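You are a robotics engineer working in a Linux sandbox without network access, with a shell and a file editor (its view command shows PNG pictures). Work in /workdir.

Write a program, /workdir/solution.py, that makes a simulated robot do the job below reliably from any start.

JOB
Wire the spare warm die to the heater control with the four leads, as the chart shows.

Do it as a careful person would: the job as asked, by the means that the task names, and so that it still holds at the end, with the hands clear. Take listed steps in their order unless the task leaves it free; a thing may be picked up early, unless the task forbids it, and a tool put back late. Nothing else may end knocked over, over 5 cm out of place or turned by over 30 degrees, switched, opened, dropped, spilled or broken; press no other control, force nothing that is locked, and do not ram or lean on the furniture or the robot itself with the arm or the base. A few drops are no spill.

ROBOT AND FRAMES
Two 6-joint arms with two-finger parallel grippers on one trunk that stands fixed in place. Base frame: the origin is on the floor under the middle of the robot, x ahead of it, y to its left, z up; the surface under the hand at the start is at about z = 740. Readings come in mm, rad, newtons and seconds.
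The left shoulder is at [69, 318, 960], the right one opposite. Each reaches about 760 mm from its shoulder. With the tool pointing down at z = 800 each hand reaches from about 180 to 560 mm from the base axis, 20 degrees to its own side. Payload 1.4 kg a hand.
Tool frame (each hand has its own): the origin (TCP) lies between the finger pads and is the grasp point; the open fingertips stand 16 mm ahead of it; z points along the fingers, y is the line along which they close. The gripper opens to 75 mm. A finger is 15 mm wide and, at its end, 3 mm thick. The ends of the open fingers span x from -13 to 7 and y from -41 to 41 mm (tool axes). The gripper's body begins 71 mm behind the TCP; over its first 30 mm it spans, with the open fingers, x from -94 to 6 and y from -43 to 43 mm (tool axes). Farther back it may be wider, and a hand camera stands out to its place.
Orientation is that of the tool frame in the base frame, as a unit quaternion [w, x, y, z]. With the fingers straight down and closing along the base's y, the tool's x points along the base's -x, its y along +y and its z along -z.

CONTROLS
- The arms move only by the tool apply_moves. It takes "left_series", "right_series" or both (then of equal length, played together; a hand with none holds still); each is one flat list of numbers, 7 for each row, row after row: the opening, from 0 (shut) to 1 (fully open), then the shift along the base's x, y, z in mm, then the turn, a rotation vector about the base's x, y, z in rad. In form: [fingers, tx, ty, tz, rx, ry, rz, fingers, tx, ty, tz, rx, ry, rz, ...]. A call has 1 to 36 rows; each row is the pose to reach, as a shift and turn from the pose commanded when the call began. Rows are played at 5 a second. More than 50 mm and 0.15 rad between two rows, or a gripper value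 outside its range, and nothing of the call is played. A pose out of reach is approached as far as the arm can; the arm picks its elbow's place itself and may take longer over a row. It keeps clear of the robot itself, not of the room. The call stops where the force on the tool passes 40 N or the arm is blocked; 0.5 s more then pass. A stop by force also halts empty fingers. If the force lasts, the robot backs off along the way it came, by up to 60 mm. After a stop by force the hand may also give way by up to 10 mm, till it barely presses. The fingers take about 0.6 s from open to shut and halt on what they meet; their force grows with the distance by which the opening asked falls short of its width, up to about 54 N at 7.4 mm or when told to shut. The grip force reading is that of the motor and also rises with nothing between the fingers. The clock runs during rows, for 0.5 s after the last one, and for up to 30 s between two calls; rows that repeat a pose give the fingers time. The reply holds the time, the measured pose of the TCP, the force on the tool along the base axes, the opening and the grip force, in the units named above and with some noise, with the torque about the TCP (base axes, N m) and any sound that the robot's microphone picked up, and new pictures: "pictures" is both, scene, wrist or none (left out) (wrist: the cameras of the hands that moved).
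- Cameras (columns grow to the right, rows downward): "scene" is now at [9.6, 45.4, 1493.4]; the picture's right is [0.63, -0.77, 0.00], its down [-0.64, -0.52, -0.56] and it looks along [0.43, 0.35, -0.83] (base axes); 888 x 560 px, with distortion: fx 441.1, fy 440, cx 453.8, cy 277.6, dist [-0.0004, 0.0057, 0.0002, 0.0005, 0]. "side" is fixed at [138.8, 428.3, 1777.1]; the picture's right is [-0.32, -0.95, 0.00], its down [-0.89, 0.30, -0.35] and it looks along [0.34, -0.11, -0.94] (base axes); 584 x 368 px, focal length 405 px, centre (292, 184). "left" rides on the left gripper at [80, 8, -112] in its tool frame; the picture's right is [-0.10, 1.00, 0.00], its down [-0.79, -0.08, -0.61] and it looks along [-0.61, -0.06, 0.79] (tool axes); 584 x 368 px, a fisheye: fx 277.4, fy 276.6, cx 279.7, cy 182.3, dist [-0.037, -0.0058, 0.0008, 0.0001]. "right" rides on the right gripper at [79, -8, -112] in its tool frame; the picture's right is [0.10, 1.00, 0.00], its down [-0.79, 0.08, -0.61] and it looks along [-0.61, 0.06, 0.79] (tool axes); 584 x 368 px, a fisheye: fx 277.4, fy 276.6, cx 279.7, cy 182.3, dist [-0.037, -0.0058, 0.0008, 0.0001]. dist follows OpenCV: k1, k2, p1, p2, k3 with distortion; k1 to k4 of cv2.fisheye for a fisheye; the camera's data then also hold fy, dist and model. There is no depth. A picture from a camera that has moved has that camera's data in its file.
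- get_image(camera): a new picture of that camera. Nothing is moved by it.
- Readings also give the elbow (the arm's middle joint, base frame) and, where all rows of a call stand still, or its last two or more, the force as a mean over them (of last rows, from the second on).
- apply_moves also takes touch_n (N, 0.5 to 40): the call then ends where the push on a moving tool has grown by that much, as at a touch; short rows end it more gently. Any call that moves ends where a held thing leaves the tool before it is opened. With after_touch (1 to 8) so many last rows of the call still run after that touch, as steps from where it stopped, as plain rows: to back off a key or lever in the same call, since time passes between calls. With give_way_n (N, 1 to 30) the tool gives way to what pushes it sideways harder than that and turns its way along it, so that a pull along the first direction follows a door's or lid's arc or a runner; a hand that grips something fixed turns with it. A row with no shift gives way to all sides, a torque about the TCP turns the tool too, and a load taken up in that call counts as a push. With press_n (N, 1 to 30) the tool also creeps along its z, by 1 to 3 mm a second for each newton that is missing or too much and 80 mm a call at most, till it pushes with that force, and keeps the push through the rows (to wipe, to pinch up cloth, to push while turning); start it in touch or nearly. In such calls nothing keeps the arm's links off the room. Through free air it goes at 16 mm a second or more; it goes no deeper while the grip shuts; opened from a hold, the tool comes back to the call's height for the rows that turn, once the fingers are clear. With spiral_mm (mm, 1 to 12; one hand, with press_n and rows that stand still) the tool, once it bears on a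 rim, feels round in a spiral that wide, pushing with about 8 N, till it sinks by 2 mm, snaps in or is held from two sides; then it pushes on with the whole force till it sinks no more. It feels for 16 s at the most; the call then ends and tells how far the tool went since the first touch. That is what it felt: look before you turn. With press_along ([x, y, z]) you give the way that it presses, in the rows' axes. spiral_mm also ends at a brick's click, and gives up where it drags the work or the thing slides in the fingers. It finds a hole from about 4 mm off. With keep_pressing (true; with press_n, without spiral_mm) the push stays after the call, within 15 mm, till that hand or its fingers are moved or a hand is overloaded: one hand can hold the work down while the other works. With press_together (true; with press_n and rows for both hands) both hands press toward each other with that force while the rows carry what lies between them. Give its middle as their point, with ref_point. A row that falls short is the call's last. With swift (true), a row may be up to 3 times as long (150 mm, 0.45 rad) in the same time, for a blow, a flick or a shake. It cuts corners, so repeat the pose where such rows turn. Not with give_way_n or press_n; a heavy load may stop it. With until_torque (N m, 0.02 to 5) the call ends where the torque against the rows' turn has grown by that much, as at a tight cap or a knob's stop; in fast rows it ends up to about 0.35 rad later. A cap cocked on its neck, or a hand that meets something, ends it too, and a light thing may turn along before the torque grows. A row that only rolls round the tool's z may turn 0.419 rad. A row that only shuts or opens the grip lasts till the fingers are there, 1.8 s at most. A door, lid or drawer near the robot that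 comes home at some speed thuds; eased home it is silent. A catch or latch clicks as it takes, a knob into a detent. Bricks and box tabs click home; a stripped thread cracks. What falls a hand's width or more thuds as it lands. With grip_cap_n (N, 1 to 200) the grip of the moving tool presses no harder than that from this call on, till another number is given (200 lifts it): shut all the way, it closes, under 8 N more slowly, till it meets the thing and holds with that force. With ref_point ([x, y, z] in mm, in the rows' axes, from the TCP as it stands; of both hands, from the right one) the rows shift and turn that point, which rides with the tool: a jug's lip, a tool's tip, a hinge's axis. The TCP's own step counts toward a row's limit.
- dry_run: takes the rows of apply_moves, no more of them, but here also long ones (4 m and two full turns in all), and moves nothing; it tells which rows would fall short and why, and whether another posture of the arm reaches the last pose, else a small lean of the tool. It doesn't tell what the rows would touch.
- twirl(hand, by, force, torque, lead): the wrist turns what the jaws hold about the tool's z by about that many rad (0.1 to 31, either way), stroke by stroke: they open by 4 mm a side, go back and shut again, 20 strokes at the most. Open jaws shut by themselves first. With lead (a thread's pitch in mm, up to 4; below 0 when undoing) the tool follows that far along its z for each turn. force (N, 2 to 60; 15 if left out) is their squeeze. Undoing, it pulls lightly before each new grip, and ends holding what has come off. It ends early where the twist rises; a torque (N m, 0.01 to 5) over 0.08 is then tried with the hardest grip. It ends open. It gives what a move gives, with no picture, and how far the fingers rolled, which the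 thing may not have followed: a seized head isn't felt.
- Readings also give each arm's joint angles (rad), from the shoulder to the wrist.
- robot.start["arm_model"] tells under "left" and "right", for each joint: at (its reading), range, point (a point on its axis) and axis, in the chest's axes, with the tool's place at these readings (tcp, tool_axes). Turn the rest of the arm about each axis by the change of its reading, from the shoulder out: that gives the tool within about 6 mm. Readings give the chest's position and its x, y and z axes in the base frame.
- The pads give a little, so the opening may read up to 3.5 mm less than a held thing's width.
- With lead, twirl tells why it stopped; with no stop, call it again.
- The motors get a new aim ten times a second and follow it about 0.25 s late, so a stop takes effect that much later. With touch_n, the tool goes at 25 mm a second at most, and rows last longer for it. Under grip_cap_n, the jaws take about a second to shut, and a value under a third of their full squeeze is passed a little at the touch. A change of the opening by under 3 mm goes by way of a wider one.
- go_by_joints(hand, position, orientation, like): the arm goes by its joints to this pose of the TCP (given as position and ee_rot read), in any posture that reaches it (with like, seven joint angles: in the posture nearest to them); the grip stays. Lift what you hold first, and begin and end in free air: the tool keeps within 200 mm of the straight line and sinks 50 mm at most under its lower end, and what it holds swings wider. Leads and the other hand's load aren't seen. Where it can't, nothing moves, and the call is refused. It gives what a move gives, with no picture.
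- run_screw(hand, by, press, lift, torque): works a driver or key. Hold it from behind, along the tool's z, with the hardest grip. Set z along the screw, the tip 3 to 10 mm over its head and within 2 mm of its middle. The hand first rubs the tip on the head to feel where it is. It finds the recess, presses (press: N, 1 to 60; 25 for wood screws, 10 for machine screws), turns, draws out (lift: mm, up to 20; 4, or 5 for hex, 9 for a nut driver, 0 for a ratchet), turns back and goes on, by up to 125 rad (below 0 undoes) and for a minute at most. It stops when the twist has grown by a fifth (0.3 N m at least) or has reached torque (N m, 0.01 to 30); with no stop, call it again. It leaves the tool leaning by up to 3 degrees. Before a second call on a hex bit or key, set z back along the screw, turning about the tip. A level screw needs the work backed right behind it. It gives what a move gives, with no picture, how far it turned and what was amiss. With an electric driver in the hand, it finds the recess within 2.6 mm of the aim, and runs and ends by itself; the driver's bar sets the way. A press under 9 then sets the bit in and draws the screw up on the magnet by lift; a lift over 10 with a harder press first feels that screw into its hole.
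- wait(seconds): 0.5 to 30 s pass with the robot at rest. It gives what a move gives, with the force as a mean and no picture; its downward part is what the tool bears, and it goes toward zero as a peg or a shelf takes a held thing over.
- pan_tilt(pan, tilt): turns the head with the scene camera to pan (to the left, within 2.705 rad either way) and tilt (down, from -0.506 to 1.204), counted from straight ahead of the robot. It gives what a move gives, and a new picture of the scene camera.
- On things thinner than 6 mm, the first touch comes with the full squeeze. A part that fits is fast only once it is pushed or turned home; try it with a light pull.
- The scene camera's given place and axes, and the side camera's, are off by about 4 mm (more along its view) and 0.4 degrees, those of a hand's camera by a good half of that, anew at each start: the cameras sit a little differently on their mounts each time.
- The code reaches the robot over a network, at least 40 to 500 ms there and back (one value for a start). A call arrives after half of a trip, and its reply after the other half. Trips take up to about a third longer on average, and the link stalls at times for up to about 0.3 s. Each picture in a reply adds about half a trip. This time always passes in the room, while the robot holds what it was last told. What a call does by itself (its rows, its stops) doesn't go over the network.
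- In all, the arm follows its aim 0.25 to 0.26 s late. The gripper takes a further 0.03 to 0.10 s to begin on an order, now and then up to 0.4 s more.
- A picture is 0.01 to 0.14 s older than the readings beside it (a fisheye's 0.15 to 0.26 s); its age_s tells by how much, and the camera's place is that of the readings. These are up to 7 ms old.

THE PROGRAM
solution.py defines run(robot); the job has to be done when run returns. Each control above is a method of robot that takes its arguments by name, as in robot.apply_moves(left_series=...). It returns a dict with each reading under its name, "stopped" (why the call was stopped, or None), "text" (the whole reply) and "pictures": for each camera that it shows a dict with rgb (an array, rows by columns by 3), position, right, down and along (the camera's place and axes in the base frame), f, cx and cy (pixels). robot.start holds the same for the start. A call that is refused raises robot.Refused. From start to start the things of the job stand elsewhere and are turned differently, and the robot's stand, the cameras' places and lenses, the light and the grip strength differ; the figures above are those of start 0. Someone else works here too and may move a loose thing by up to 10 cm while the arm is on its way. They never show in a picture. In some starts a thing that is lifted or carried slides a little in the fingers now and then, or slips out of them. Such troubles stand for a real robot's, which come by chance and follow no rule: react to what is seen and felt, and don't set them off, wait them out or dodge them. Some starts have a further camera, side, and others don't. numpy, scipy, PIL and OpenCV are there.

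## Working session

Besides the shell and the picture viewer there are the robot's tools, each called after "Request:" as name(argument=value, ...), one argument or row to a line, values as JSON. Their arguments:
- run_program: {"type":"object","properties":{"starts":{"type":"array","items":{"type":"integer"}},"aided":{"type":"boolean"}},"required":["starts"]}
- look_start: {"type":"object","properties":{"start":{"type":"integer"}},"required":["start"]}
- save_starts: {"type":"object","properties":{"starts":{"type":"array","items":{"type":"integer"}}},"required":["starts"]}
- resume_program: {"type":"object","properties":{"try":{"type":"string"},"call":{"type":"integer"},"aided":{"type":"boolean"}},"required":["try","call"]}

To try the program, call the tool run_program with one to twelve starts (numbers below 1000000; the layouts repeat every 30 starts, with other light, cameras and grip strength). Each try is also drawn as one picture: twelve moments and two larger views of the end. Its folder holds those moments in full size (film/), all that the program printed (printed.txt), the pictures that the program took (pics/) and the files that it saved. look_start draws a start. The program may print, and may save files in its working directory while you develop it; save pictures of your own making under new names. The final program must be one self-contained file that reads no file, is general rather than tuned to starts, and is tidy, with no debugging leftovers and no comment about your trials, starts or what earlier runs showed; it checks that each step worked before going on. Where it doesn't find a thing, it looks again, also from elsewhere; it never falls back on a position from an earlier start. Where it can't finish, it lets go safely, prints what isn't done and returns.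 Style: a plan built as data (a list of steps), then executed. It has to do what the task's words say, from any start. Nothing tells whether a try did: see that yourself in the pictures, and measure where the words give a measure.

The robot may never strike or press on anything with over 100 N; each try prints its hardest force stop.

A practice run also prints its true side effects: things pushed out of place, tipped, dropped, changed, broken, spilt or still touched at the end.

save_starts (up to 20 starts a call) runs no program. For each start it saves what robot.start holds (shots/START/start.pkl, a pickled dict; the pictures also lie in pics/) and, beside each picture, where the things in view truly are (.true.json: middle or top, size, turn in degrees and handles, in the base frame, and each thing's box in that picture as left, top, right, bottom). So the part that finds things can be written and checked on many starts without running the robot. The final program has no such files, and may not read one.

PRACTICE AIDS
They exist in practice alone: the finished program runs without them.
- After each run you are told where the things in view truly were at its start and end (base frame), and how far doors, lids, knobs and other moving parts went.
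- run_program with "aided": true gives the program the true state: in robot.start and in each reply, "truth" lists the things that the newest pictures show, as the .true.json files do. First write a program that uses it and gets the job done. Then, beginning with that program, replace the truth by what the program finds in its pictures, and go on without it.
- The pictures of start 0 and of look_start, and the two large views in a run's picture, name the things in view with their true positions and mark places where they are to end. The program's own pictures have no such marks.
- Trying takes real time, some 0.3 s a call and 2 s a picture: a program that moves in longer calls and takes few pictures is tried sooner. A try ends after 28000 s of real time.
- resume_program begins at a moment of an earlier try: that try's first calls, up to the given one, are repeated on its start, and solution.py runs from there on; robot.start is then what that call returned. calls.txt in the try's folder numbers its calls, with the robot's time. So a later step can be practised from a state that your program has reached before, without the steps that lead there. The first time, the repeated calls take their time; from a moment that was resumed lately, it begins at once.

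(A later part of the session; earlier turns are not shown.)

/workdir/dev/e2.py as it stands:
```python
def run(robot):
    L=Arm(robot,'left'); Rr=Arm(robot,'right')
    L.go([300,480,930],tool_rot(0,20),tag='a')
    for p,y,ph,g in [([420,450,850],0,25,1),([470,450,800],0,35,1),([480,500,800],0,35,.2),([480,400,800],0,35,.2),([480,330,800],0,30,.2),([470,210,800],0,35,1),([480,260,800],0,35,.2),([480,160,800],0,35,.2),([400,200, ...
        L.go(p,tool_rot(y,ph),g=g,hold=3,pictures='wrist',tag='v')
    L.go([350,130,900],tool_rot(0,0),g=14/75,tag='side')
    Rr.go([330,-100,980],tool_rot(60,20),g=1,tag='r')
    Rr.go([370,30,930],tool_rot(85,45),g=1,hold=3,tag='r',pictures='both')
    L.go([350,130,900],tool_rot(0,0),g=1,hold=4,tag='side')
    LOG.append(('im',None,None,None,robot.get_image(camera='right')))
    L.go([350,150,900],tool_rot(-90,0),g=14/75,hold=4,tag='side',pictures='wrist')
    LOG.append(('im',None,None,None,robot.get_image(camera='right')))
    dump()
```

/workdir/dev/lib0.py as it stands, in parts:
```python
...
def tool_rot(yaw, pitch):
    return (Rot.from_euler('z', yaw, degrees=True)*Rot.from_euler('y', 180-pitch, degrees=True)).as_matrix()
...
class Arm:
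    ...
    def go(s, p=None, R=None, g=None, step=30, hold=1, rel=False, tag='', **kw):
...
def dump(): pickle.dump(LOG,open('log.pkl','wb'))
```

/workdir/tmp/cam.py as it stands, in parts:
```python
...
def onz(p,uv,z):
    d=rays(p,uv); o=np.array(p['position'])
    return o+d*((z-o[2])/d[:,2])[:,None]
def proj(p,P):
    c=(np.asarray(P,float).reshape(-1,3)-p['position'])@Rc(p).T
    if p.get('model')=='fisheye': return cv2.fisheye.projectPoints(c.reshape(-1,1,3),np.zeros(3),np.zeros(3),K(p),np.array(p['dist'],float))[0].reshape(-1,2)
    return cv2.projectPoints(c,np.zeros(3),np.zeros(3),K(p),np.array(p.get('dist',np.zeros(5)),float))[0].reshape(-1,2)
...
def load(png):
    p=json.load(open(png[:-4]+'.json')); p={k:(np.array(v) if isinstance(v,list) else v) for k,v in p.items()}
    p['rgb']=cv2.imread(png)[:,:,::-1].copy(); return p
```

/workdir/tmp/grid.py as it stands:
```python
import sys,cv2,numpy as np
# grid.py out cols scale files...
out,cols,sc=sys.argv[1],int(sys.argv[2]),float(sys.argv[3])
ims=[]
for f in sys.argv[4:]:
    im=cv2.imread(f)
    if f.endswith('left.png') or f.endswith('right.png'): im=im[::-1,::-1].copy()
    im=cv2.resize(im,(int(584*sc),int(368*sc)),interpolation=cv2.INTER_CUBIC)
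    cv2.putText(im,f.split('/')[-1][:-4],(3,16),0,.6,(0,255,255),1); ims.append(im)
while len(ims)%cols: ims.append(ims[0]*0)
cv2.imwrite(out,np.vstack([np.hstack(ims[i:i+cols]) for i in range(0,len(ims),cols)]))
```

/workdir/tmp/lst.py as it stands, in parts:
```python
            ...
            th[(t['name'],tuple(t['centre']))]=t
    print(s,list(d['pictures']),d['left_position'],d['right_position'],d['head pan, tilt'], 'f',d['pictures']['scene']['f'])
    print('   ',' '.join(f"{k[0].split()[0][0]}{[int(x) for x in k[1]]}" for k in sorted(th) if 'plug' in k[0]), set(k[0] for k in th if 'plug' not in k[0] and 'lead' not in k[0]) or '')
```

View /workdir/tmp/a.png

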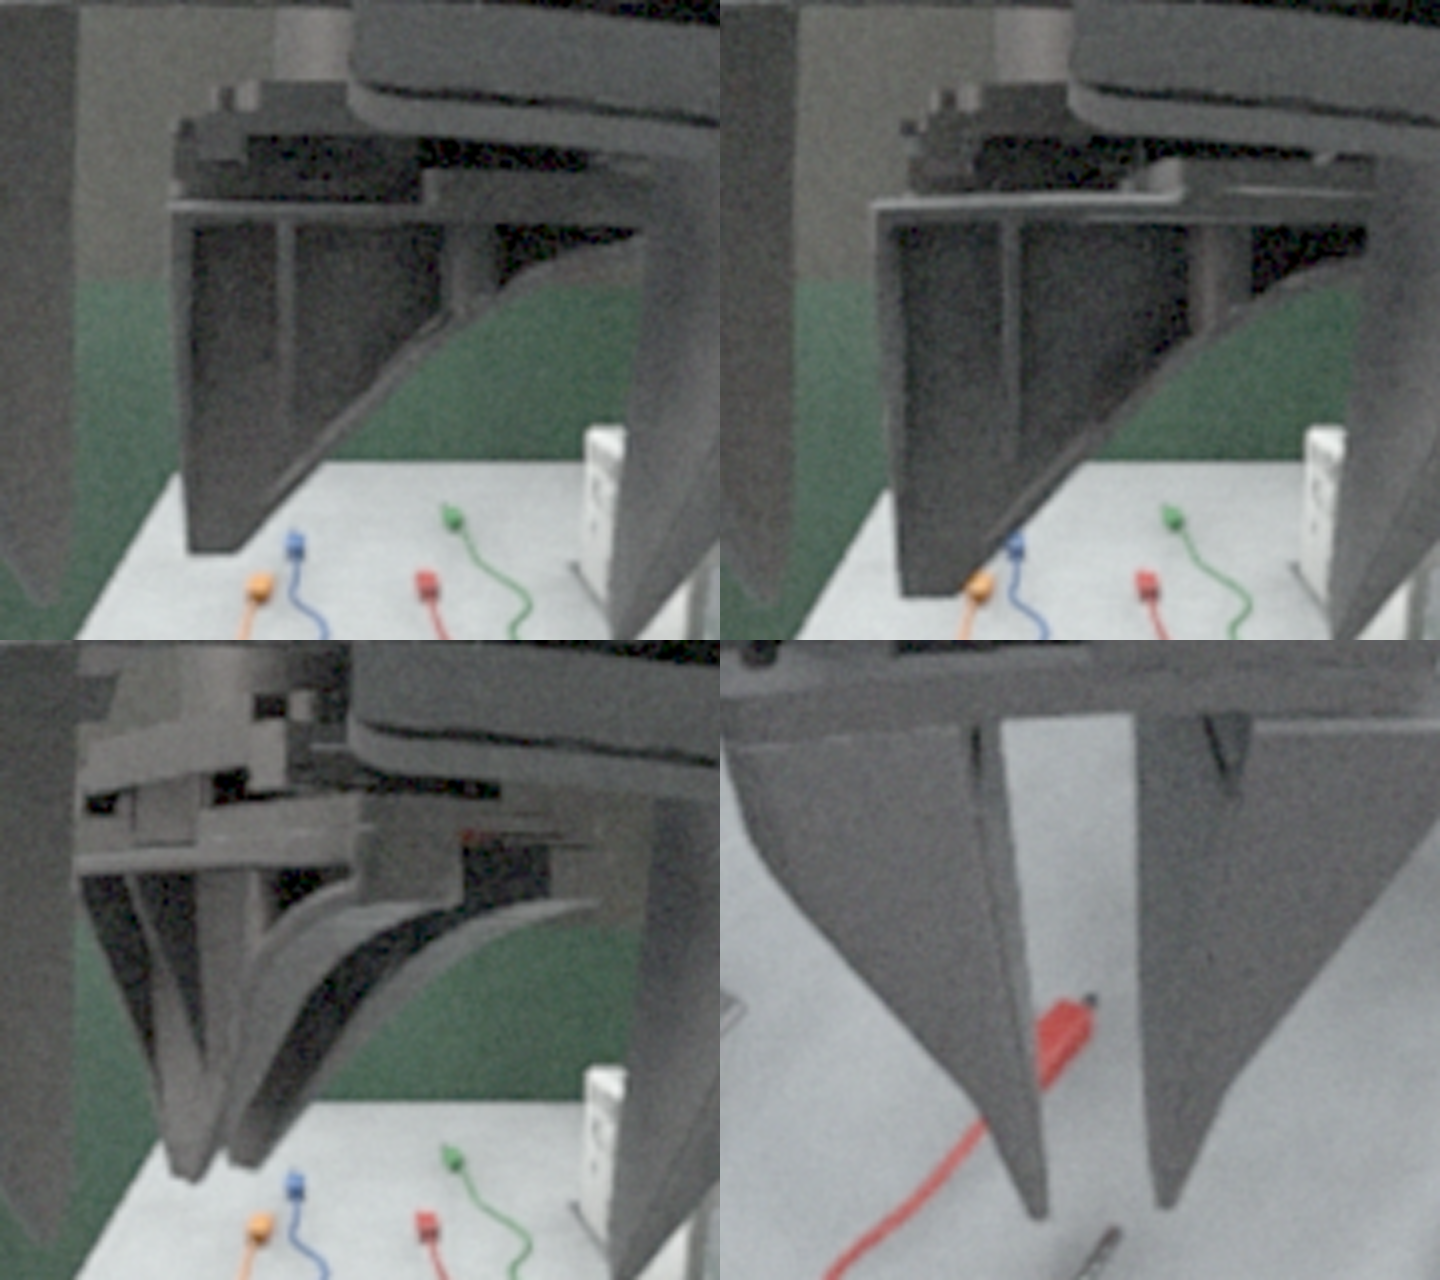

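```bash
cd /workdir/tmp; cat > ba1.py <<'E'
from cam import *
from scipy.spatial.transform import Rotation as Rot
from scipy.optimize import least_squares
np.set_printoptions(precision=2,suppress=True,linewidth=160)
log=pickle.load(open('../runs/005_start13/log.pkl','rb'))
V=[l[4] for l in log if l[0]=='v']
# hand-read seeds in the turned, 1711-wide sheet
k=1752/1711
seed=[{'H2':(271,193),'T1':(317,192),'A':(436,185),'B':(465,183),'C':(490,182),'D':(511,180),'gL':(92,256),'rL':(211,292),'gR':(485,216)},
{'H2':(841,189),'T1':(901,186),'A':(1041,178),'B':(1072,176),'C':(1096,175),'D':(1116,173),'gL':(620,258),'rL':(749,313),'gR':(1097,213)},
{'T1':(1530,186),'T2':(1580,183),'A':(1648,179),'B':(1672,177),'C':(1692,175),'gL':(1209,269),'rL':(1399,330)},
{'H1':(151,551),'H2':(203,549),'A':(435,540),'B':(476,537),'C':(507,536),'D':(531,534),'rL':(98,664),'gR':(503,581)},
{'H1':(662,548),'H2':(698,547),'T1':(745,545),'T2':(803,542),'A':(924,537),'B':(981,535),'C':(1026,532),'D':(1061,531),'rL':(616,645),'gR':(1016,587)},
{'H1':(1178,551),'H2':(1199,550),'T1':(1224,549),'T2':(1257,548),'B':(1403,542),'C':(1463,539),'gR':(1446,598),'rR':(1671,616)},
{'H1':(55,914),'H2':(79,914),'T1':(112,913),'T2':(153,911),'C':(384,902),'D':(435,899),'gR':(371,961)},
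{'H2':(600,919),'T1':(621,918),'T2':(647,917),'A':(717,917),'B':(767,915),'C':(827,914),'gR':(805,975),'rR':(1067,1011)},
{'H1':(1262,899),'H2':(1283,900),'A':(1394,905),'B':(1435,908),'C':(1477,912),'gR':(1456,950),'rR':(1606,1010),'bR':(1524,1060),'rL':(1232,947),'gL':(1202,920)},
{'H1':(142,1271),'H2':(173,1270),'T1':(210,1269),'T2':(251,1268),'A':(331,1265),'B':(372,1263),'C':(409,1261),'D':(440,1259),'gL':(46,1313),'rL':(107,1337),'gR':(402,1297),'rR':(531,1306),'bR':(517,1344),'oL':(60,1398)},
{'H1':(743,1305),'T1':(823,1281),'T2':(863,1269),'gL':(652,1395),'rL':(767,1401),'gR':(981,1264),'rR':(1069,1264),'bR':(1070,1303),'oR':(1125,1317)},
{'H1':(1278,1310),'H2':(1312,1311),'T1':(1350,1311),'T2':(1392,1310),'A':(1476,1306),'B':(1518,1303),'C':(1555,1299),'D':(1587,1294),'gL':(1205,1353),'rL':(1277,1396),'gR':(1537,1335),'rR':(1646,1361),'bR':(1611,1417)}]
pl={'rL':([438,521],[438,41],1),'oL':([338,511],[291,34],1),'gL':([472,693],[515,195],-9),'bL':([355,618],[383,119],-9)}
for n in list(pl): a,b,o=pl[n]; pl[n[0]+'R']=(b,a,o)
PL={}
for n,(a,b,o) in pl.items():
    a=np.array(a,float);d=a-b;d/=np.linalg.norm(d);PL[n]=np.r_[a+o*d,747]
names=['H1','H2','T1','T2','A','B','C','D']
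obs=[]
for i,(v,sd) in enumerate(zip(V,seed)):
    p=v['pictures']['left']; im=p['rgb'].astype(float)
    for n,(x,y) in sd.items():
        u=583-((x+.5)*k-.5-584*(i%3)); w=367-((y+.5)*k-.5-368*(i//3))
        if n in names:
            g=cv2.GaussianBlur(im.mean(2),(0,0),.7); r=np.linalg.norm(p['position']-np.array([540,500-names.index(n)*55,781])); rad=max(2.,277*5.5/r*.85)
            Y,X=np.mgrid[:368,:584]
            for it in range(8):
                m=np.hypot(X-u,Y-w)<rad; wt=np.clip(np.percentile(g[m],80)-g,0,None)*m; u,w=(wt*X).sum()/wt.sum(),(wt*Y).sum()/wt.sum()
        obs.append((i,n,u,w))
def cam(i,x):
    p=dict(V[i]['pictures']['left']); R=Rot.from_rotvec(x[:3]).as_matrix()
    for a in('right','down','along'): p[a]=R@p[a]
    p['position']=p['position']+x[3:6]; return p
def holes(g):
    c,s=np.cos(g[2]),np.sin(g[2]); Y=np.r_[g[4]+g[5]*np.array([1.5,.5,-.5,-1.5]),-g[4]+g[6]*np.array([1.5,.5,-.5,-1.5])]
    return np.c_[g[0]-s*Y,g[1]+c*Y,np.full(8,g[3])]
def res(x):
    H=holes(x[:7]); C=[cam(i,x[7+6*i:13+6*i]) for i in range(12)]; r=[]
    for i,n,u,w in obs:
        r+=list((proj(C[i],H[names.index(n)] if n in names else PL[n])[0]-(u,w))/(0.3 if n in names else 1.2))
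    return np.r_[r,(x[7:].reshape(12,6)/[.1,.1,.1,30,30,30]).ravel()]
x0=np.r_[540,330,0,781,120,48.7,48.7,np.zeros(72)]
s=least_squares(res,x0,loss='soft_l1',x_scale='jac'); x=s.x
print(x[:7],np.degrees(x[2]),np.median(np.abs(s.fun[:2*len(obs)])))
for i in range(12):
    e=x[7+6*i:13+6*i]; R=Rot.from_rotvec(e[:3]); p=V[i]['pictures']['left']; t=np.array(V[i]['left_position'])
    print(np.degrees(e[:3]),e[3:],'tcp err',R.apply(t-p['position'])+p['position']+e[3:]-t, np.array(V[i]['left_joint angles']))
pickle.dump((x[:7],[cam(i,x[7+6*i:13+6*i]) for i in range(12)]),open('ba1.pkl','wb'))
E
python3 ba1.py
```

```text
[540.16 329.15   0.   783.96 118.63  48.26  48.29] 0.0522819948219924 0.19832028280092118
[-0.82 -1.81  2.7 ] [-6.28 -4.53 -2.52] tcp err [-3.89  0.19  1.37] [-0.43  0.34  0.    1.96  0.44  1.39 -0.39]
[-1.24 -0.64  2.58] [-4.15 -4.7   2.57] tcp err [-3.42  0.16  4.13] [-0.41  0.51  0.    2.01  0.05  1.35 -0.34]
[-1.35 -1.05  2.42] [-3.72 -6.48  0.43] tcp err [-2.7  -2.03  2.93] [-0.51  0.61  0.    1.85  0.13  1.29 -0.43]
[-1.32 -1.24  2.54] [-5.2  -5.51  0.79] tcp err [-3.93 -0.81  3.74] [-0.28  0.51  0.    2.04  0.01  1.41 -0.23]
[-1.11 -0.6   2.61] [-3.99 -5.19  3.21] tcp err [-3.13 -0.59  4.63] [-0.08  0.5   0.    2.01  0.11  1.53 -0.07]
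[-1.46 -2.39  2.43] [-6.64 -4.97 -2.62] tcp err [-4.51 -0.61  2.95] [ 0.25  0.47  0.    2.11 -0.02  1.71  0.2 ]
[-1.38 -2.65  2.28] [-6.98 -6.15 -3.16] tcp err [-4.75 -2.01  3.  ] [ 0.11  0.47  0.    2.11 -0.04  1.64  0.09]
[-1.45 -1.79  2.5 ] [-5.18 -5.3  -0.84] tcp err [-3.52 -0.73  3.39] [0.37 0.53 0.   1.98 0.05 1.77 0.3 ]
[ 1.56 -0.04  1.41] [ 0.61 -8.76  7.05] tcp err [ 0.08 -3.92  7.77] [0.31 0.25 0.   1.95 0.65 1.76 0.54]
[-1.29 -1.48  2.23] [-5.61 -5.05  0.1 ] tcp err [-4.25 -0.99  3.57] [-0.1   0.07  0.    2.49 -0.03  1.51 -0.08]
[ 0.03 -1.83  2.67] [-8.09 -5.29 -1.3 ] tcp err [-3.25 -0.96  1.61] [-0.3   0.45  0.    1.57  0.98  1.46 -0.64]
[ 0.16 -3.14  2.88] [-9.47 -4.31 -3.44] tcp err [-3.16  0.17  1.07] [-0.07  0.83  0.    0.85  1.46  1.56 -0.07]
```

```bash
cd /workdir/tmp; cat > rect.py <<'E'
from cam import *
g,C=pickle.load(open('ba1.pkl','rb'))
S=3
def rect(p):
    Y,Z=np.meshgrid(np.arange(260,-260,-1/S),np.arange(105,-10,-1/S))
    c,s=np.cos(g[2]),np.sin(g[2])
    P=np.c_[(g[0]-s*Y).ravel(),(g[1]+c*Y).ravel(),740+Z.ravel()]
    uv=proj(p,P).astype(np.float32).reshape(*Y.shape,2)
    return cv2.remap(p['rgb'],uv[...,0],uv[...,1],cv2.INTER_CUBIC)[:,:,::-1]
cv2.imwrite('a.png',(255*(np.vstack([rect(C[i]) for i in (1,2,3,4,6,7)])/255.)**.7).astype(np.uint8))
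E
python3 rect.py
```

```text
(no output)
```

View /workdir/tmp/a.png

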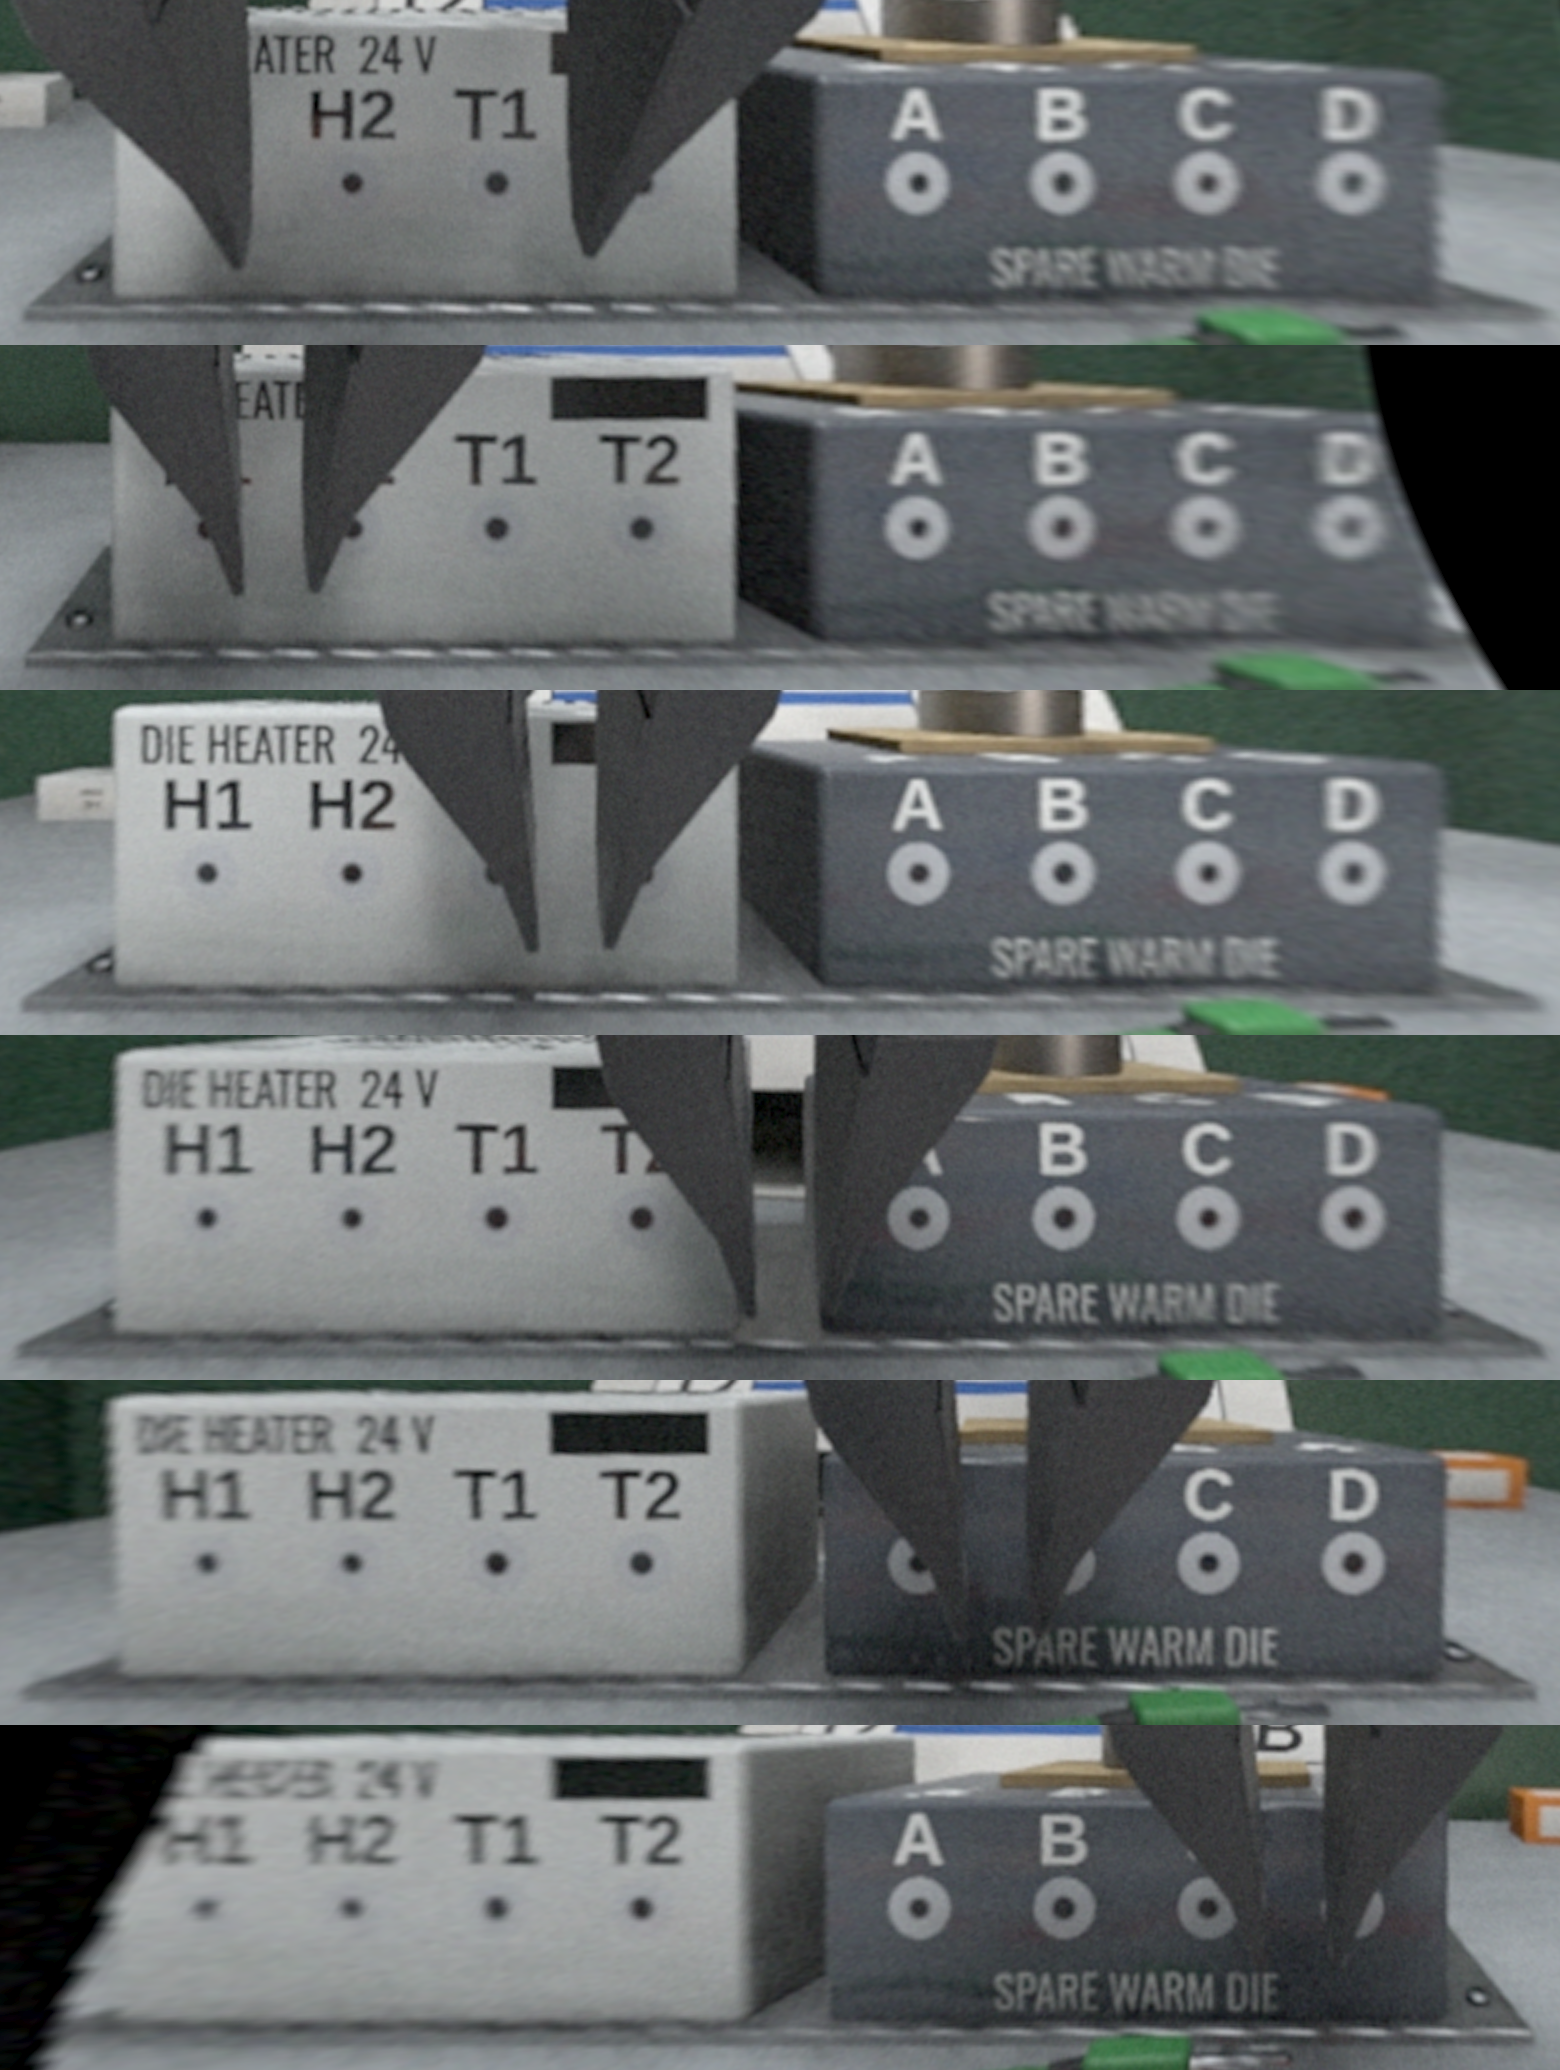

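```bash
cd /workdir; cat > dev/e3.py <<'E'
def plug(r,name,near):
    t=[t for t in r['truth'] if t['name']==name+' plug']
    t=min(t,key=lambda t:np.linalg.norm(np.array(t['centre'])-near)); return t
def run(robot):
    L=Arm(robot,'left')
    L.go([350,480,930],tool_rot(30,20),tag='a')
    R=tool_rot(90,35)
    L.go([440,505,800],R,g=32/75,pictures='wrist',tag='hover')
    L.go([440,513,770],R,pictures='wrist',tag='low')
    r=L.go([440,513,745],R,step=4,hold=0,touch_n=4,pictures='wrist',tag='touch'); print(r['text'])
    L.cp=L.p.copy()
    L.go(L.cp+[0,0,0],hold=3,tag='stay')
    L.go(L.cp+[0,0,3],hold=2,tag='up')
    r=L.go(g=0,hold=5,pictures='wrist',tag='shut'); print(plug(r,'red',L.p))
    r=L.go(L.cp+[0,0,60],pictures='wrist',tag='lift'); print(plug(r,'red',L.p))
    R=tool_rot(-2.5,36.5)
    r=L.go([470,520,820],R,pictures='wrist',tag='turn'); print(plug(r,'red',L.p))
    r=L.go([495,520,790],R,pictures='wrist',tag='pre'); print(plug(r,'red',L.p))
    for d in [[0,1,0]]*6+[[0,-1,0]]*8+[[0,0,1]]*6+[[0,0,-1]]*8+[[1,0,0]]*5+[[-1,0,0]]*8:
        p=L.p.copy(); L.go(L.cp+d,hold=1,tag='small'); print('    moved',L.p-p, L.last['left_joint angles'])
    r=L.go(hold=10,pictures='wrist',tag='rest'); print(plug(r,'red',L.p))
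    dump()
E
cat dev/lib0.py dev/e3.py > solution.py
```

```text
(no output)
```

Request:
run_program(
  starts=[13],
  aided=true,
)

```text
start 13: the program ran to its end; ended at 65 s after 52 calls; force stops 0; side effects: none; picture: runs/006_start13/film.png
truly, at the start (base frame, mm): red lead middle [437.0, 281.0, 743.0]; red plug middle [438.0, 521.0, 747.0], turned 128.0 degrees; red plug middle [438.0, 41.0, 747.0], turned -137.0 degrees; orange lead middle [314.0, 273.0, 743.0]; orange plug middle [338.0, 511.0, 747.0], turned 111.0 degrees; orange plug middle [291.0, 34.0, 747.0], turned -135.0 degrees; green lead middle [494.0, 444.0, 743.0]; green plug middle [472.0, 693.0, 747.0], turned 83.0 degrees; green plug middle [515.0, 195.0, 747.0], turned -80.0 degrees; blue lead middle [370.0, 368.0, 743.0]; blue plug middle [355.0, 618.0, 747.0], turned 71.0 degrees; blue plug middle [383.0, 119.0, 747.0], turned -68.0 degrees
truly, at the end (base frame, mm): red lead middle [437.0, 281.0, 743.0]; red plug middle [438.0, 521.0, 747.0], turned 128.0 degrees; red plug middle [438.0, 41.0, 747.0], turned -137.0 degrees; orange lead middle [314.0, 273.0, 743.0]; orange plug middle [338.0, 511.0, 747.0], turned 111.0 degrees; orange plug middle [291.0, 34.0, 747.0], turned -135.0 degrees; green lead middle [494.0, 444.0, 743.0]; green plug middle [472.0, 693.0, 747.0], turned 83.0 degrees; green plug middle [515.0, 195.0, 747.0], turned -80.0 degrees; blue lead middle [370.0, 368.0, 743.0]; blue plug middle [355.0, 618.0, 747.0], turned 71.0 degrees; blue plug middle [383.0, 119.0, 747.0], turned -68.0 degrees; wiring chart middle [773.0, 296.0, 903.0], turned -98.0 degrees; fuse carton middle [840.0, 780.0, 757.0], turned -84.0 degrees
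788.] err [-0.5 -0.4  3.3] [ 0.02 -0.48 -0.15] F [-1.5 -0.1 -0.3] w 0.0 33.6 None
    moved [1.2 0.8 0.6] [-0.534, 0.696, 0.0, 1.747, 0.136, 1.236, -0.483]
small left t 51.4 cmd [498. 518. 788.] err [-1.4 -0.5  3.3] [ 0.02 -0.48 -0.15] F [-2.1 -1.1  0.5] w 0.0 34.0 None
    moved [ 0.1 -0.1  0. ] [-0.534, 0.696, 0.0, 1.747, 0.136, 1.236, -0.483]
small left t 52.5 cmd [499. 518. 788.] err [-1.4 -0.1  3.1] [ 0.13 -0.48 -0.11] F [-2.7 -0.5  0.7] w 0.0 34.5 None
    moved [ 1.   0.4 -0.2] [-0.534, 0.7, 0.0, 1.742, 0.136, 1.236, -0.483]
small left t 53.5 cmd [500. 518. 788.] err [-0.2  0.   3.7] [ 0.13 -0.48 -0.11] F [-1.7 -0.2 -0.1] w 0.0 33.9 None
    moved [2.2 0.1 0.6] [-0.532, 0.705, 0.0, 1.731, 0.141, 1.237, -0.48]
small left t 54.6 cmd [499. 518. 788.] err [ 0.8 -0.1  3.7] [ 0.13 -0.48 -0.11] F [0.3 0.1 0.1] w 0.0 33.6 None
    moved [ 0.  -0.1  0. ] [-0.531, 0.703, 0.0, 1.731, 0.141, 1.237, -0.48]
small left t 55.6 cmd [498. 518. 788.] err [ 1.  -0.6  2.8] [ 0.02 -0.37 -0.15] F [0.8 0.8 0.5] w 0.0 33.8 None
    moved [-0.8 -0.5 -0.9] [-0.531, 0.703, 0.0, 1.735, 0.141, 1.237, -0.48]
small left t 56.6 cmd [497. 518. 788.] err [ 0.5 -0.4  2. ] [-0.12 -0.22 -0.07] F [ 1.1  0.4 -0.8] w 0.0 34.2 None
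    moved [-1.5  0.2 -0.8] [-0.534, 0.703, 0.0, 1.738, 0.141, 1.237, -0.482]
small left t 57.7 cmd [496. 518. 788.] err [-1.   0.   0.2] [-0.19  0.03  0.15] F [-0.8 -1.6 -0.4] w 0.0 34.2 None
    moved [-2.5  0.4 -1.8] [-0.538, 0.703, 0.0, 1.745, 0.138, 1.237, -0.482]
small left t 58.8 cmd [495. 518. 788.] err [-0.7 -0.9 -0.8] [-0.15  0.14  0.04] F [ 1.5  1.  -0.7] w 0.0 33.7 None
    moved [-0.7 -0.9 -1. ] [-0.536, 0.703, 0.0, 1.751, 0.136, 1.237, -0.482]
small left t 59.8 cmd [494. 518. 788.] err [-1.3 -1.8 -1.7] [-0.19  0.14  0.15] F [ 1.6  1.1 -1.6] w 0.0 34.3 None
    moved [-1.6 -0.9 -0.9] [-0.536, 0.702, 0.0, 1.758, 0.134, 1.237, -0.482]
small left t 60.9 cmd [493. 518. 788.] err [-0.3 -1.8 -1.7] [-0.19  0.14  0.15] F [ 1.7  0.9 -1.7] w 0.0 33.9 None
    moved [0. 0. 0.] [-0.536, 0.702, 0.0, 1.758, 0.134, 1.237, -0.482]
small left t 61.9 cmd [492. 518. 788.] err [-1.  -2.7 -1.9] [-0.29  0.25  0.11] F [ 1.9  0.4 -1.5] w 0.0 33.9 None
    moved [-1.7 -0.9 -0.2] [-0.536, 0.696, 0.0, 1.766, 0.131, 1.237, -0.482]
rest left t 64.8 cmd [492. 518. 788.] err [-1.1 -2.7 -1.9] [-0.29  0.25  0.11] F [ 1.9  0.6 -0.6] w 0.0 33.7 None
{'name': 'red plug', 'centre': [438.0, 521.0, 747.0], 'size': [14.0, 14.0, 50.0], 'yaw': 128.0, 'tilt': 90, 'foot_top_z': [740.0, 754.0]}
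```

```bash
cd /workdir; cut -c1-200 runs/006_start13/printed.txt | head -95;  python3 tmp/grid.py tmp/a.png 2 1 $(ls runs/006_start13/pics/*left.png | grep -v 000_ | head -4)
```

```text
a left t 2.2 cmd [350. 480. 930.] err [1.3 1.2 1.9] [ 0.12 -0.35 -0.11] F [-0.7  0.1  0.7] w 75.0 0.0 None
hover left t 4.9 cmd [440. 505. 800.] err [-1.8  0.1  1. ] [-0.   -0.18 -0.23] F [-2.5  0.3  1. ] w 32.5 0.1 None
low left t 6.2 cmd [440. 513. 770.] err [0.9 1.4 2.6] [ 0.41 -0.28 -0.17] F [ 1.6 -0.4  1. ] w 32.5 0.1 None
touch left t 7.3 cmd [440. 513. 745.] err [ 0.3  0.7 25.7] [ 0.23 -0.26 -0.25] F [ 3.7 -0.8 -0.9] w 32.5 0.1 stopped in row 2 (left hand): the force on the tool changed by as much as was asked; the co
time_s: 7.3
left_position: [440.3, 513.7, 770.7]
left_ee_rot: [0.216, -0.673, 0.675, 0.212]
left_contact_force: [3.7, -0.8, -0.9]
left_moment: [0.02, 0.03, 0.03]
left_grip_width: 32.5
left_grip_force: 0.1
left_joint angles: [-0.384, 0.71, 0.0, 1.772, 0.394, 2.133, 1.105]
left_elbow: [238.0, 372.0, 1160.1]
right_position: [314.7, -348.0, 944.8]
right_ee_rot: [-0.004, 0.0, 1.0, -0.007]
right_contact_force: [0.0, 1.6, 0.0]
right_moment: [-0.01, -0.02, 0.0]
right_grip_width: 75.0
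right_grip_force: 0.0
right_joint angles: [-0.15, 0.133, 0.0, 1.826, 1.19, 1.587, -0.15]
right_elbow: [113.9, -308.2, 1222.1]
left joints allow a turn about the tool's z of: [3.316, -0.873]
chest position: [-0.2, 0.2, 960.1]
chest axes: [[1.0, 0.0, 0.0], [0.0, 1.0, 0.0], [0.0, 0.0, 1.0]]
head pan, tilt: [0.433, 1.051]
stopped in row 2 (left hand): the force on the tool changed by as much as was asked; the commanded pose now lies on the row's line, as far along as the tool got
stay left t 8.8 cmd [440.3 513.7 770.7] err [-0.5  0.  -0.2] [ 0.23 -0.11 -0.2 ] F [ 2.3 -0.1 -1. ] w 32.5 0.0 None
up left t 10.1 cmd [440.3 513.7 773.7] err [-2.4 -1.9 -2.5] [-0.    0.28 -0.08] F [ 0.3 -0.6 -0.8] w 32.5 0.0 None
shut left t 12.1 cmd [440.3 513.7 773.7] err [-2.7 -1.3 -2.4] [-0.03  0.46 -0.11] F [ 0.3  0.2 -2.1] w 0.0 33.4 None
{'name': 'red plug', 'centre': [438.0, 521.0, 747.0], 'size': [14.0, 14.0, 50.0], 'yaw': 128.0, 'tilt': 90, 'foot_top_z': [740.0, 754.0]}
lift left t 13.4 cmd [440.3 513.7 833.7] err [-0.1 -2.7 -2.3] [-0.03  0.35 -0.31] F [-7.1 -1.3  0. ] w 0.0 34.1 None
{'name': 'red plug', 'centre': [438.0, 521.0, 747.0], 'size': [14.0, 14.0, 50.0], 'yaw': 128.0, 'tilt': 90, 'foot_top_z': [740.0, 754.0]}
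turn left t 17.1 cmd [470. 520. 820.] err [-0.9 -2.6  2.6] [ 0.06 -0.23  0.11] F [ 3.   1.8 -1.2] w 0.0 33.7 None
{'name': 'red plug', 'centre': [438.0, 521.0, 747.0], 'size': [14.0, 14.0, 50.0], 'yaw': 128.0, 'tilt': 90, 'foot_top_z': [740.0, 754.0]}
pre left t 18.5 cmd [495. 520. 790.] err [-2.3 -0.3  2.9] [-0.08 -0.11 -0.18] F [-3.  -1.3  0.7] w 0.0 34.0 None
{'name': 'red plug', 'centre': [438.0, 521.0, 747.0], 'size': [14.0, 14.0, 50.0], 'yaw': 128.0, 'tilt': 90, 'foot_top_z': [740.0, 754.0]}
small left t 19.6 cmd [495. 521. 790.] err [0.  0.4 3.8] [ 0.02 -0.37 -0.15] F [-1.6 -1.1  0. ] w 0.0 34.2 None
    moved [2.3 1.7 0.9] [-0.545, 0.695, 0.0, 1.738, 0.15, 1.232, -0.492]
small left t 20.7 cmd [495. 522. 790.] err [-0.2 -0.1  3.6] [ 0.09 -0.37 -0.  ] F [-1.  -1.2 -0.1] w 0.0 33.9 None
    moved [-0.2  0.5 -0.2] [-0.546, 0.695, 0.0, 1.738, 0.15, 1.232, -0.492]
small left t 21.7 cmd [495. 523. 790.] err [ 0.6 -0.4  4.3] [ 0.09 -0.37 -0.  ] F [-0.2  0.5  1.1] w 0.0 34.3 None
    moved [0.8 0.7 0.7] [-0.546, 0.695, 0.0, 1.735, 0.154, 1.232, -0.492]
small left t 22.8 cmd [495. 524. 790.] err [ 0.1 -0.8  4.3] [ 0.09 -0.37 -0.  ] F [-2.  -1.9  0.9] w 0.0 33.4 None
    moved [-0.5  0.6  0. ] [-0.546, 0.695, 0.0, 1.733, 0.154, 1.232, -0.492]
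small left t 23.9 cmd [495. 525. 790.] err [-0.1 -1.1  4.4] [ 0.09 -0.37 -0.  ] F [-3.  -2.1 -0.1] w 0.0 33.9 None
    moved [-0.2  0.7  0.1] [-0.548, 0.695, 0.0, 1.733, 0.155, 1.23, -0.494]
small left t 25.0 cmd [495. 526. 790.] err [-0.1 -2.1  4.4] [ 0.09 -0.37 -0.  ] F [-2.1 -1.6  0.2] w 0.0 34.3 None
    moved [0. 0. 0.] [-0.548, 0.695, 0.0, 1.733, 0.155, 1.23, -0.494]
small left t 26.0 cmd [495. 525. 790.] err [-0.4 -1.3  3.1] [ 0.06 -0.33  0.11] F [-1.1 -1.1  0.5] w 0.0 34.4 None
    moved [-0.3 -0.2 -1.3] [-0.548, 0.698, 0.0, 1.733, 0.154, 1.23, -0.494]
small left t 27.0 cmd [495. 524. 790.] err [-0.1 -1.3  3.1] [ 0.09 -0.34  0.  ] F [0.4 0.5 0.1] w 0.0 34.0 None
    moved [ 0.3 -1.   0. ] [-0.546, 0.698, 0.0, 1.733, 0.154, 1.232, -0.494]
small left t 28.1 cmd [495. 523. 790.] err [-0.2 -0.1  2.9] [ 0.09 -0.34  0.  ] F [-0.8 -1.1  0.7] w 0.0 34.1 None
    moved [-0.1  0.2 -0.2] [-0.546, 0.698, 0.0, 1.733, 0.154, 1.232, -0.494]
small left t 29.2 cmd [495. 522. 790.] err [0.  0.2 2.8] [ 0.02 -0.33 -0.14] F [ 1.   0.6 -0.1] w 0.0 33.9 None
    moved [ 0.2 -0.7 -0.1] [-0.545, 0.698, 0.0, 1.735, 0.154, 1.232, -0.494]
small left t 30.2 cmd [495. 521. 790.] err [-1.3  0.   1.3] [-0.08 -0.11 -0.18] F [0.5 0.1 0. ] w 0.0 33.7 None
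    moved [-1.3 -1.2 -1.5] [-0.545, 0.698, 0.0, 1.742, 0.15, 1.232, -0.492]
small left t 31.4 cmd [495. 520. 790.] err [-1.  -0.1  1. ] [-0.12 -0.11 -0.07] F [ 3.   1.9 -0.9] w 0.0 33.7 None
    moved [ 0.3 -1.1 -0.3] [-0.543, 0.696, 0.0, 1.745, 0.147, 1.232, -0.49]
small left t 32.4 cmd [495. 519. 790.] err [-0.3  0.2  0.9] [-0.09 -0.22 -0.18] F [1.9 1.7 0.1] w 0.0 33.7 None
    moved [ 0.7 -0.7 -0.1] [-0.539, 0.698, 0.0, 1.744, 0.145, 1.234, -0.489]
small left t 33.5 cmd [495. 518. 790.] err [-2.  -0.8 -1. ] [-0.12  0.03 -0.07] F [ 2.4  1.3 -0.9] w 0.0 34.1 None
    moved [-1.7 -2.  -1.9] [-0.538, 0.696, 0.0, 1.754, 0.14, 1.234, -0.487]
small left t 34.6 cmd [495. 518. 791.] err [-2.  -0.8 -1.6] [-0.19  0.03 -0.22] F [ 0.9  0.3 -0.7] w 0.0 33.9 None
    moved [0.  0.  0.4] [-0.538, 0.696, 0.0, 1.752, 0.141, 1.234, -0.487]
small left t 35.6 cmd [495. 518. 792.] err [-1.6 -0.9 -2.5] [-0.12  0.03 -0.07] F [ 0.5  0.6 -1.1] w 0.0 33.9 None
    moved [ 0.4 -0.1  0.1] [-0.538, 0.696, 0.0, 1.752, 0.141, 1.234, -0.487]
small left t 36.7 cmd [495. 518. 793.] err [-2.  -1.1 -2.2] [-0.12  0.03 -0.07] F [ 0.5 -0.2 -1.5] w 0.0 34.0 None
    moved [-0.4 -0.2  1.3] [-0.538, 0.693, 0.0, 1.752, 0.145, 1.234, -0.487]
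small left t 37.7 cmd [495. 518. 794.] err [-2.  -1.2 -1.7] [-0.12  0.03 -0.07] F [ 0.1 -0.9 -0.5] w 0.0 33.4 None
    moved [ 0.  -0.1  1.5] [-0.538, 0.688, 0.0, 1.752, 0.15, 1.236, -0.487]
small left t 38.8 cmd [495. 518. 795.] err [-2.2 -1.3 -2.6] [-0.22  0.14 -0.11] F [-0.3  0.3 -1.2] w 0.0 34.0 None
    moved [-0.2 -0.1  0.1] [-0.538, 0.688, 0.0, 1.751, 0.154, 1.236, -0.487]
small left t 39.8 cmd [495. 518. 796.] err [-2.2 -1.4 -2.2] [-0.22  0.14 -0.11] F [-0.7  0.4 -1.3] w 0.0 32.9 None
    moved [ 0.  -0.1  1.4] [-0.538, 0.684, 0.0, 1.751, 0.157, 1.236, -0.487]
small left t 40.8 cmd [495. 518. 795.] err [-3.4  0.3 -1.8] [-0.19  0.14  0.15] F [-1.6 -0.7  1.9] w 0.0 33.9 None
    moved [-1.2  1.7 -0.6] [-0.541, 0.686, 0.0, 1.751, 0.155, 1.234, -0.487]
small left t 41.9 cmd [495. 518. 794.] err [-2.3 -1.4 -0.3] [-0.22  0.14 -0.11] F [-0.6 -0.2 -1.3] w 0.0 33.8 None
    moved [ 1.1 -1.7  0.5] [-0.538, 0.686, 0.0, 1.751, 0.157, 1.236, -0.485]
small left t 43.0 cmd [495. 518. 793.] err [-1.1 -1.3  1. ] [-0.12 -0.11 -0.07] F [ 0.2  1.6 -0.3] w 0.0 34.1 None
    moved [1.2 0.1 0.3] [-0.536, 0.686, 0.0, 1.752, 0.15, 1.236, -0.485]
small left t 44.0 cmd [495. 518. 792.] err [-1.  -1.4  1.9] [-0.23 -0.11 -0.11] F [-0.5 -0.5  0.2] w 0.0 34.2 None
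    moved [ 0.1 -0.1 -0.1] [-0.536, 0.686, 0.0, 1.752, 0.15, 1.236, -0.483]
small left t 45.1 cmd [495. 518. 791.] err [-0.6 -1.6  3.1] [-0.12 -0.22 -0.07] F [-1.2  0.2 -0.5] w 0.0 33.5 None
    moved [ 0.4 -0.2  0.2] [-0.536, 0.686, 0.0, 1.752, 0.148, 1.236, -0.483]
small left t 46.1 cmd [495. 518. 790.] err [-0.1 -1.1  4.3] [ 0.09 -0.37 -0.  ] F [0.2 0.2 1.6] w 0.0 33.7 None
    moved [0.5 0.5 0.2] [-0.536, 0.686, 0.0, 1.752, 0.143, 1.236, -0.483]
small left t 47.2 cmd [495. 518. 789.] err [ 0.3 -1.1  3.7] [ 0.09 -0.37 -0.  ] F [-0.5  0.4  0.9] w 0.0 33.6 None
    moved [ 0.4  0.  -1.6] [-0.536, 0.689, 0.0, 1.752, 0.14, 1.236, -0.483]
small left t 48.2 cmd [495. 518. 788.] err [ 0.7 -0.9  4.7] [ 0.13 -0.48 -0.11] F [-0.1  1.4  3.2] w 0.0 33.4 None
    moved [0.4 0.2 0. ] [-0.536, 0.689, 0.0, 1.754, 0.134, 1.236, -0.483]
small left t 49.3 cmd [496. 518. 788.] err [-0.7 -1.2  2.7] [ 0.02 -0.23 -0.15] F [-2.3 -0.1  1.1] w 0.0 33.3 None
    moved [-0.4 -0.3 -2. ] [-0.534, 0.695, 0.0, 1.754, 0.134, 1.236, -0.483]
small left t 50.4 cmd [497. 518. 788.] err [-0.5 -0.4  3.3] [ 0.02 -0.48 -0.15] F [-1.5 -0.1 -0.3] w 0.0 33.6 None
```

View /workdir/tmp/a.png

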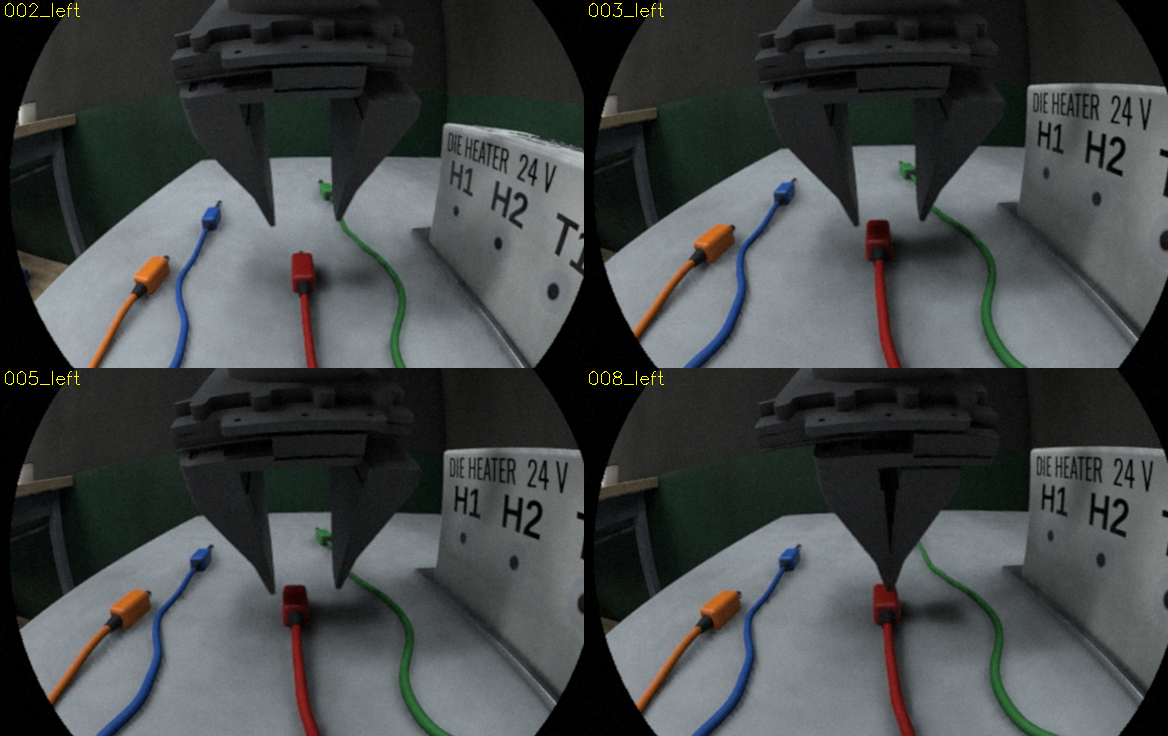

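```bash
cd /workdir; cat > dev/e3.py <<'E'
def plug(r,name,near):
    t=[t for t in r['truth'] if t['name']==name+' plug']
    t=min(t,key=lambda t:np.linalg.norm(np.array(t['centre'])-near)); return t
def run(robot):
    L=Arm(robot,'left')
    L.go([350,480,930],tool_rot(30,20),tag='a')
    R=tool_rot(90,35)
    L.go([440,505,800],R,g=32/75,tag='hover')
    L.go([440,515,765],R,pictures='wrist',tag='low')
    for z in (760,756,753,750,747,744): r=L.go([440,515,z],R,tag='down')
    r=L.go([440,515,752],pictures='wrist',tag='up')
    r=L.go(g=0,hold=5,pictures='wrist',tag='shut'); print(plug(r,'red',L.p))
    r=L.go(L.cp+[0,0,60],pictures='wrist',tag='lift'); print(plug(r,'red',L.p))
    R=tool_rot(-2.5,36.5)
    r=L.go([470,520,820],R,pictures='wrist',tag='turn'); print(plug(r,'red',L.p))
    r=L.go([495,520,790],R,pictures='wrist',tag='pre'); print(plug(r,'red',L.p))
    for i in range(4):
        e=np.array([540.2-25-5,520.2,784])-plug(r,'red',L.p)['centre']
        r=L.go(L.cp+e*.8,pictures='wrist',tag='servo'); print(plug(r,'red',L.p))
    r=L.go(hold=2,press_n=15,spiral_mm=4,press_along=[1,0,0],pictures='both',tag='spiral'); print(r['text']);print(plug(r,'red',L.p))
    L.cp=L.p.copy()
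    r=L.go(hold=2,pictures='wrist',tag='rest');print(plug(r,'red',L.p))
    r=L.go(g=30/75,hold=4,pictures='wrist',tag='open');print(plug(r,'red',L.p))
    r=L.go(L.cp+[-20,0,40],pictures='both',tag='away');print(plug(r,'red',L.p))
    dump()
E
cat dev/lib0.py dev/e3.py > solution.py
```

```text
(no output)
```

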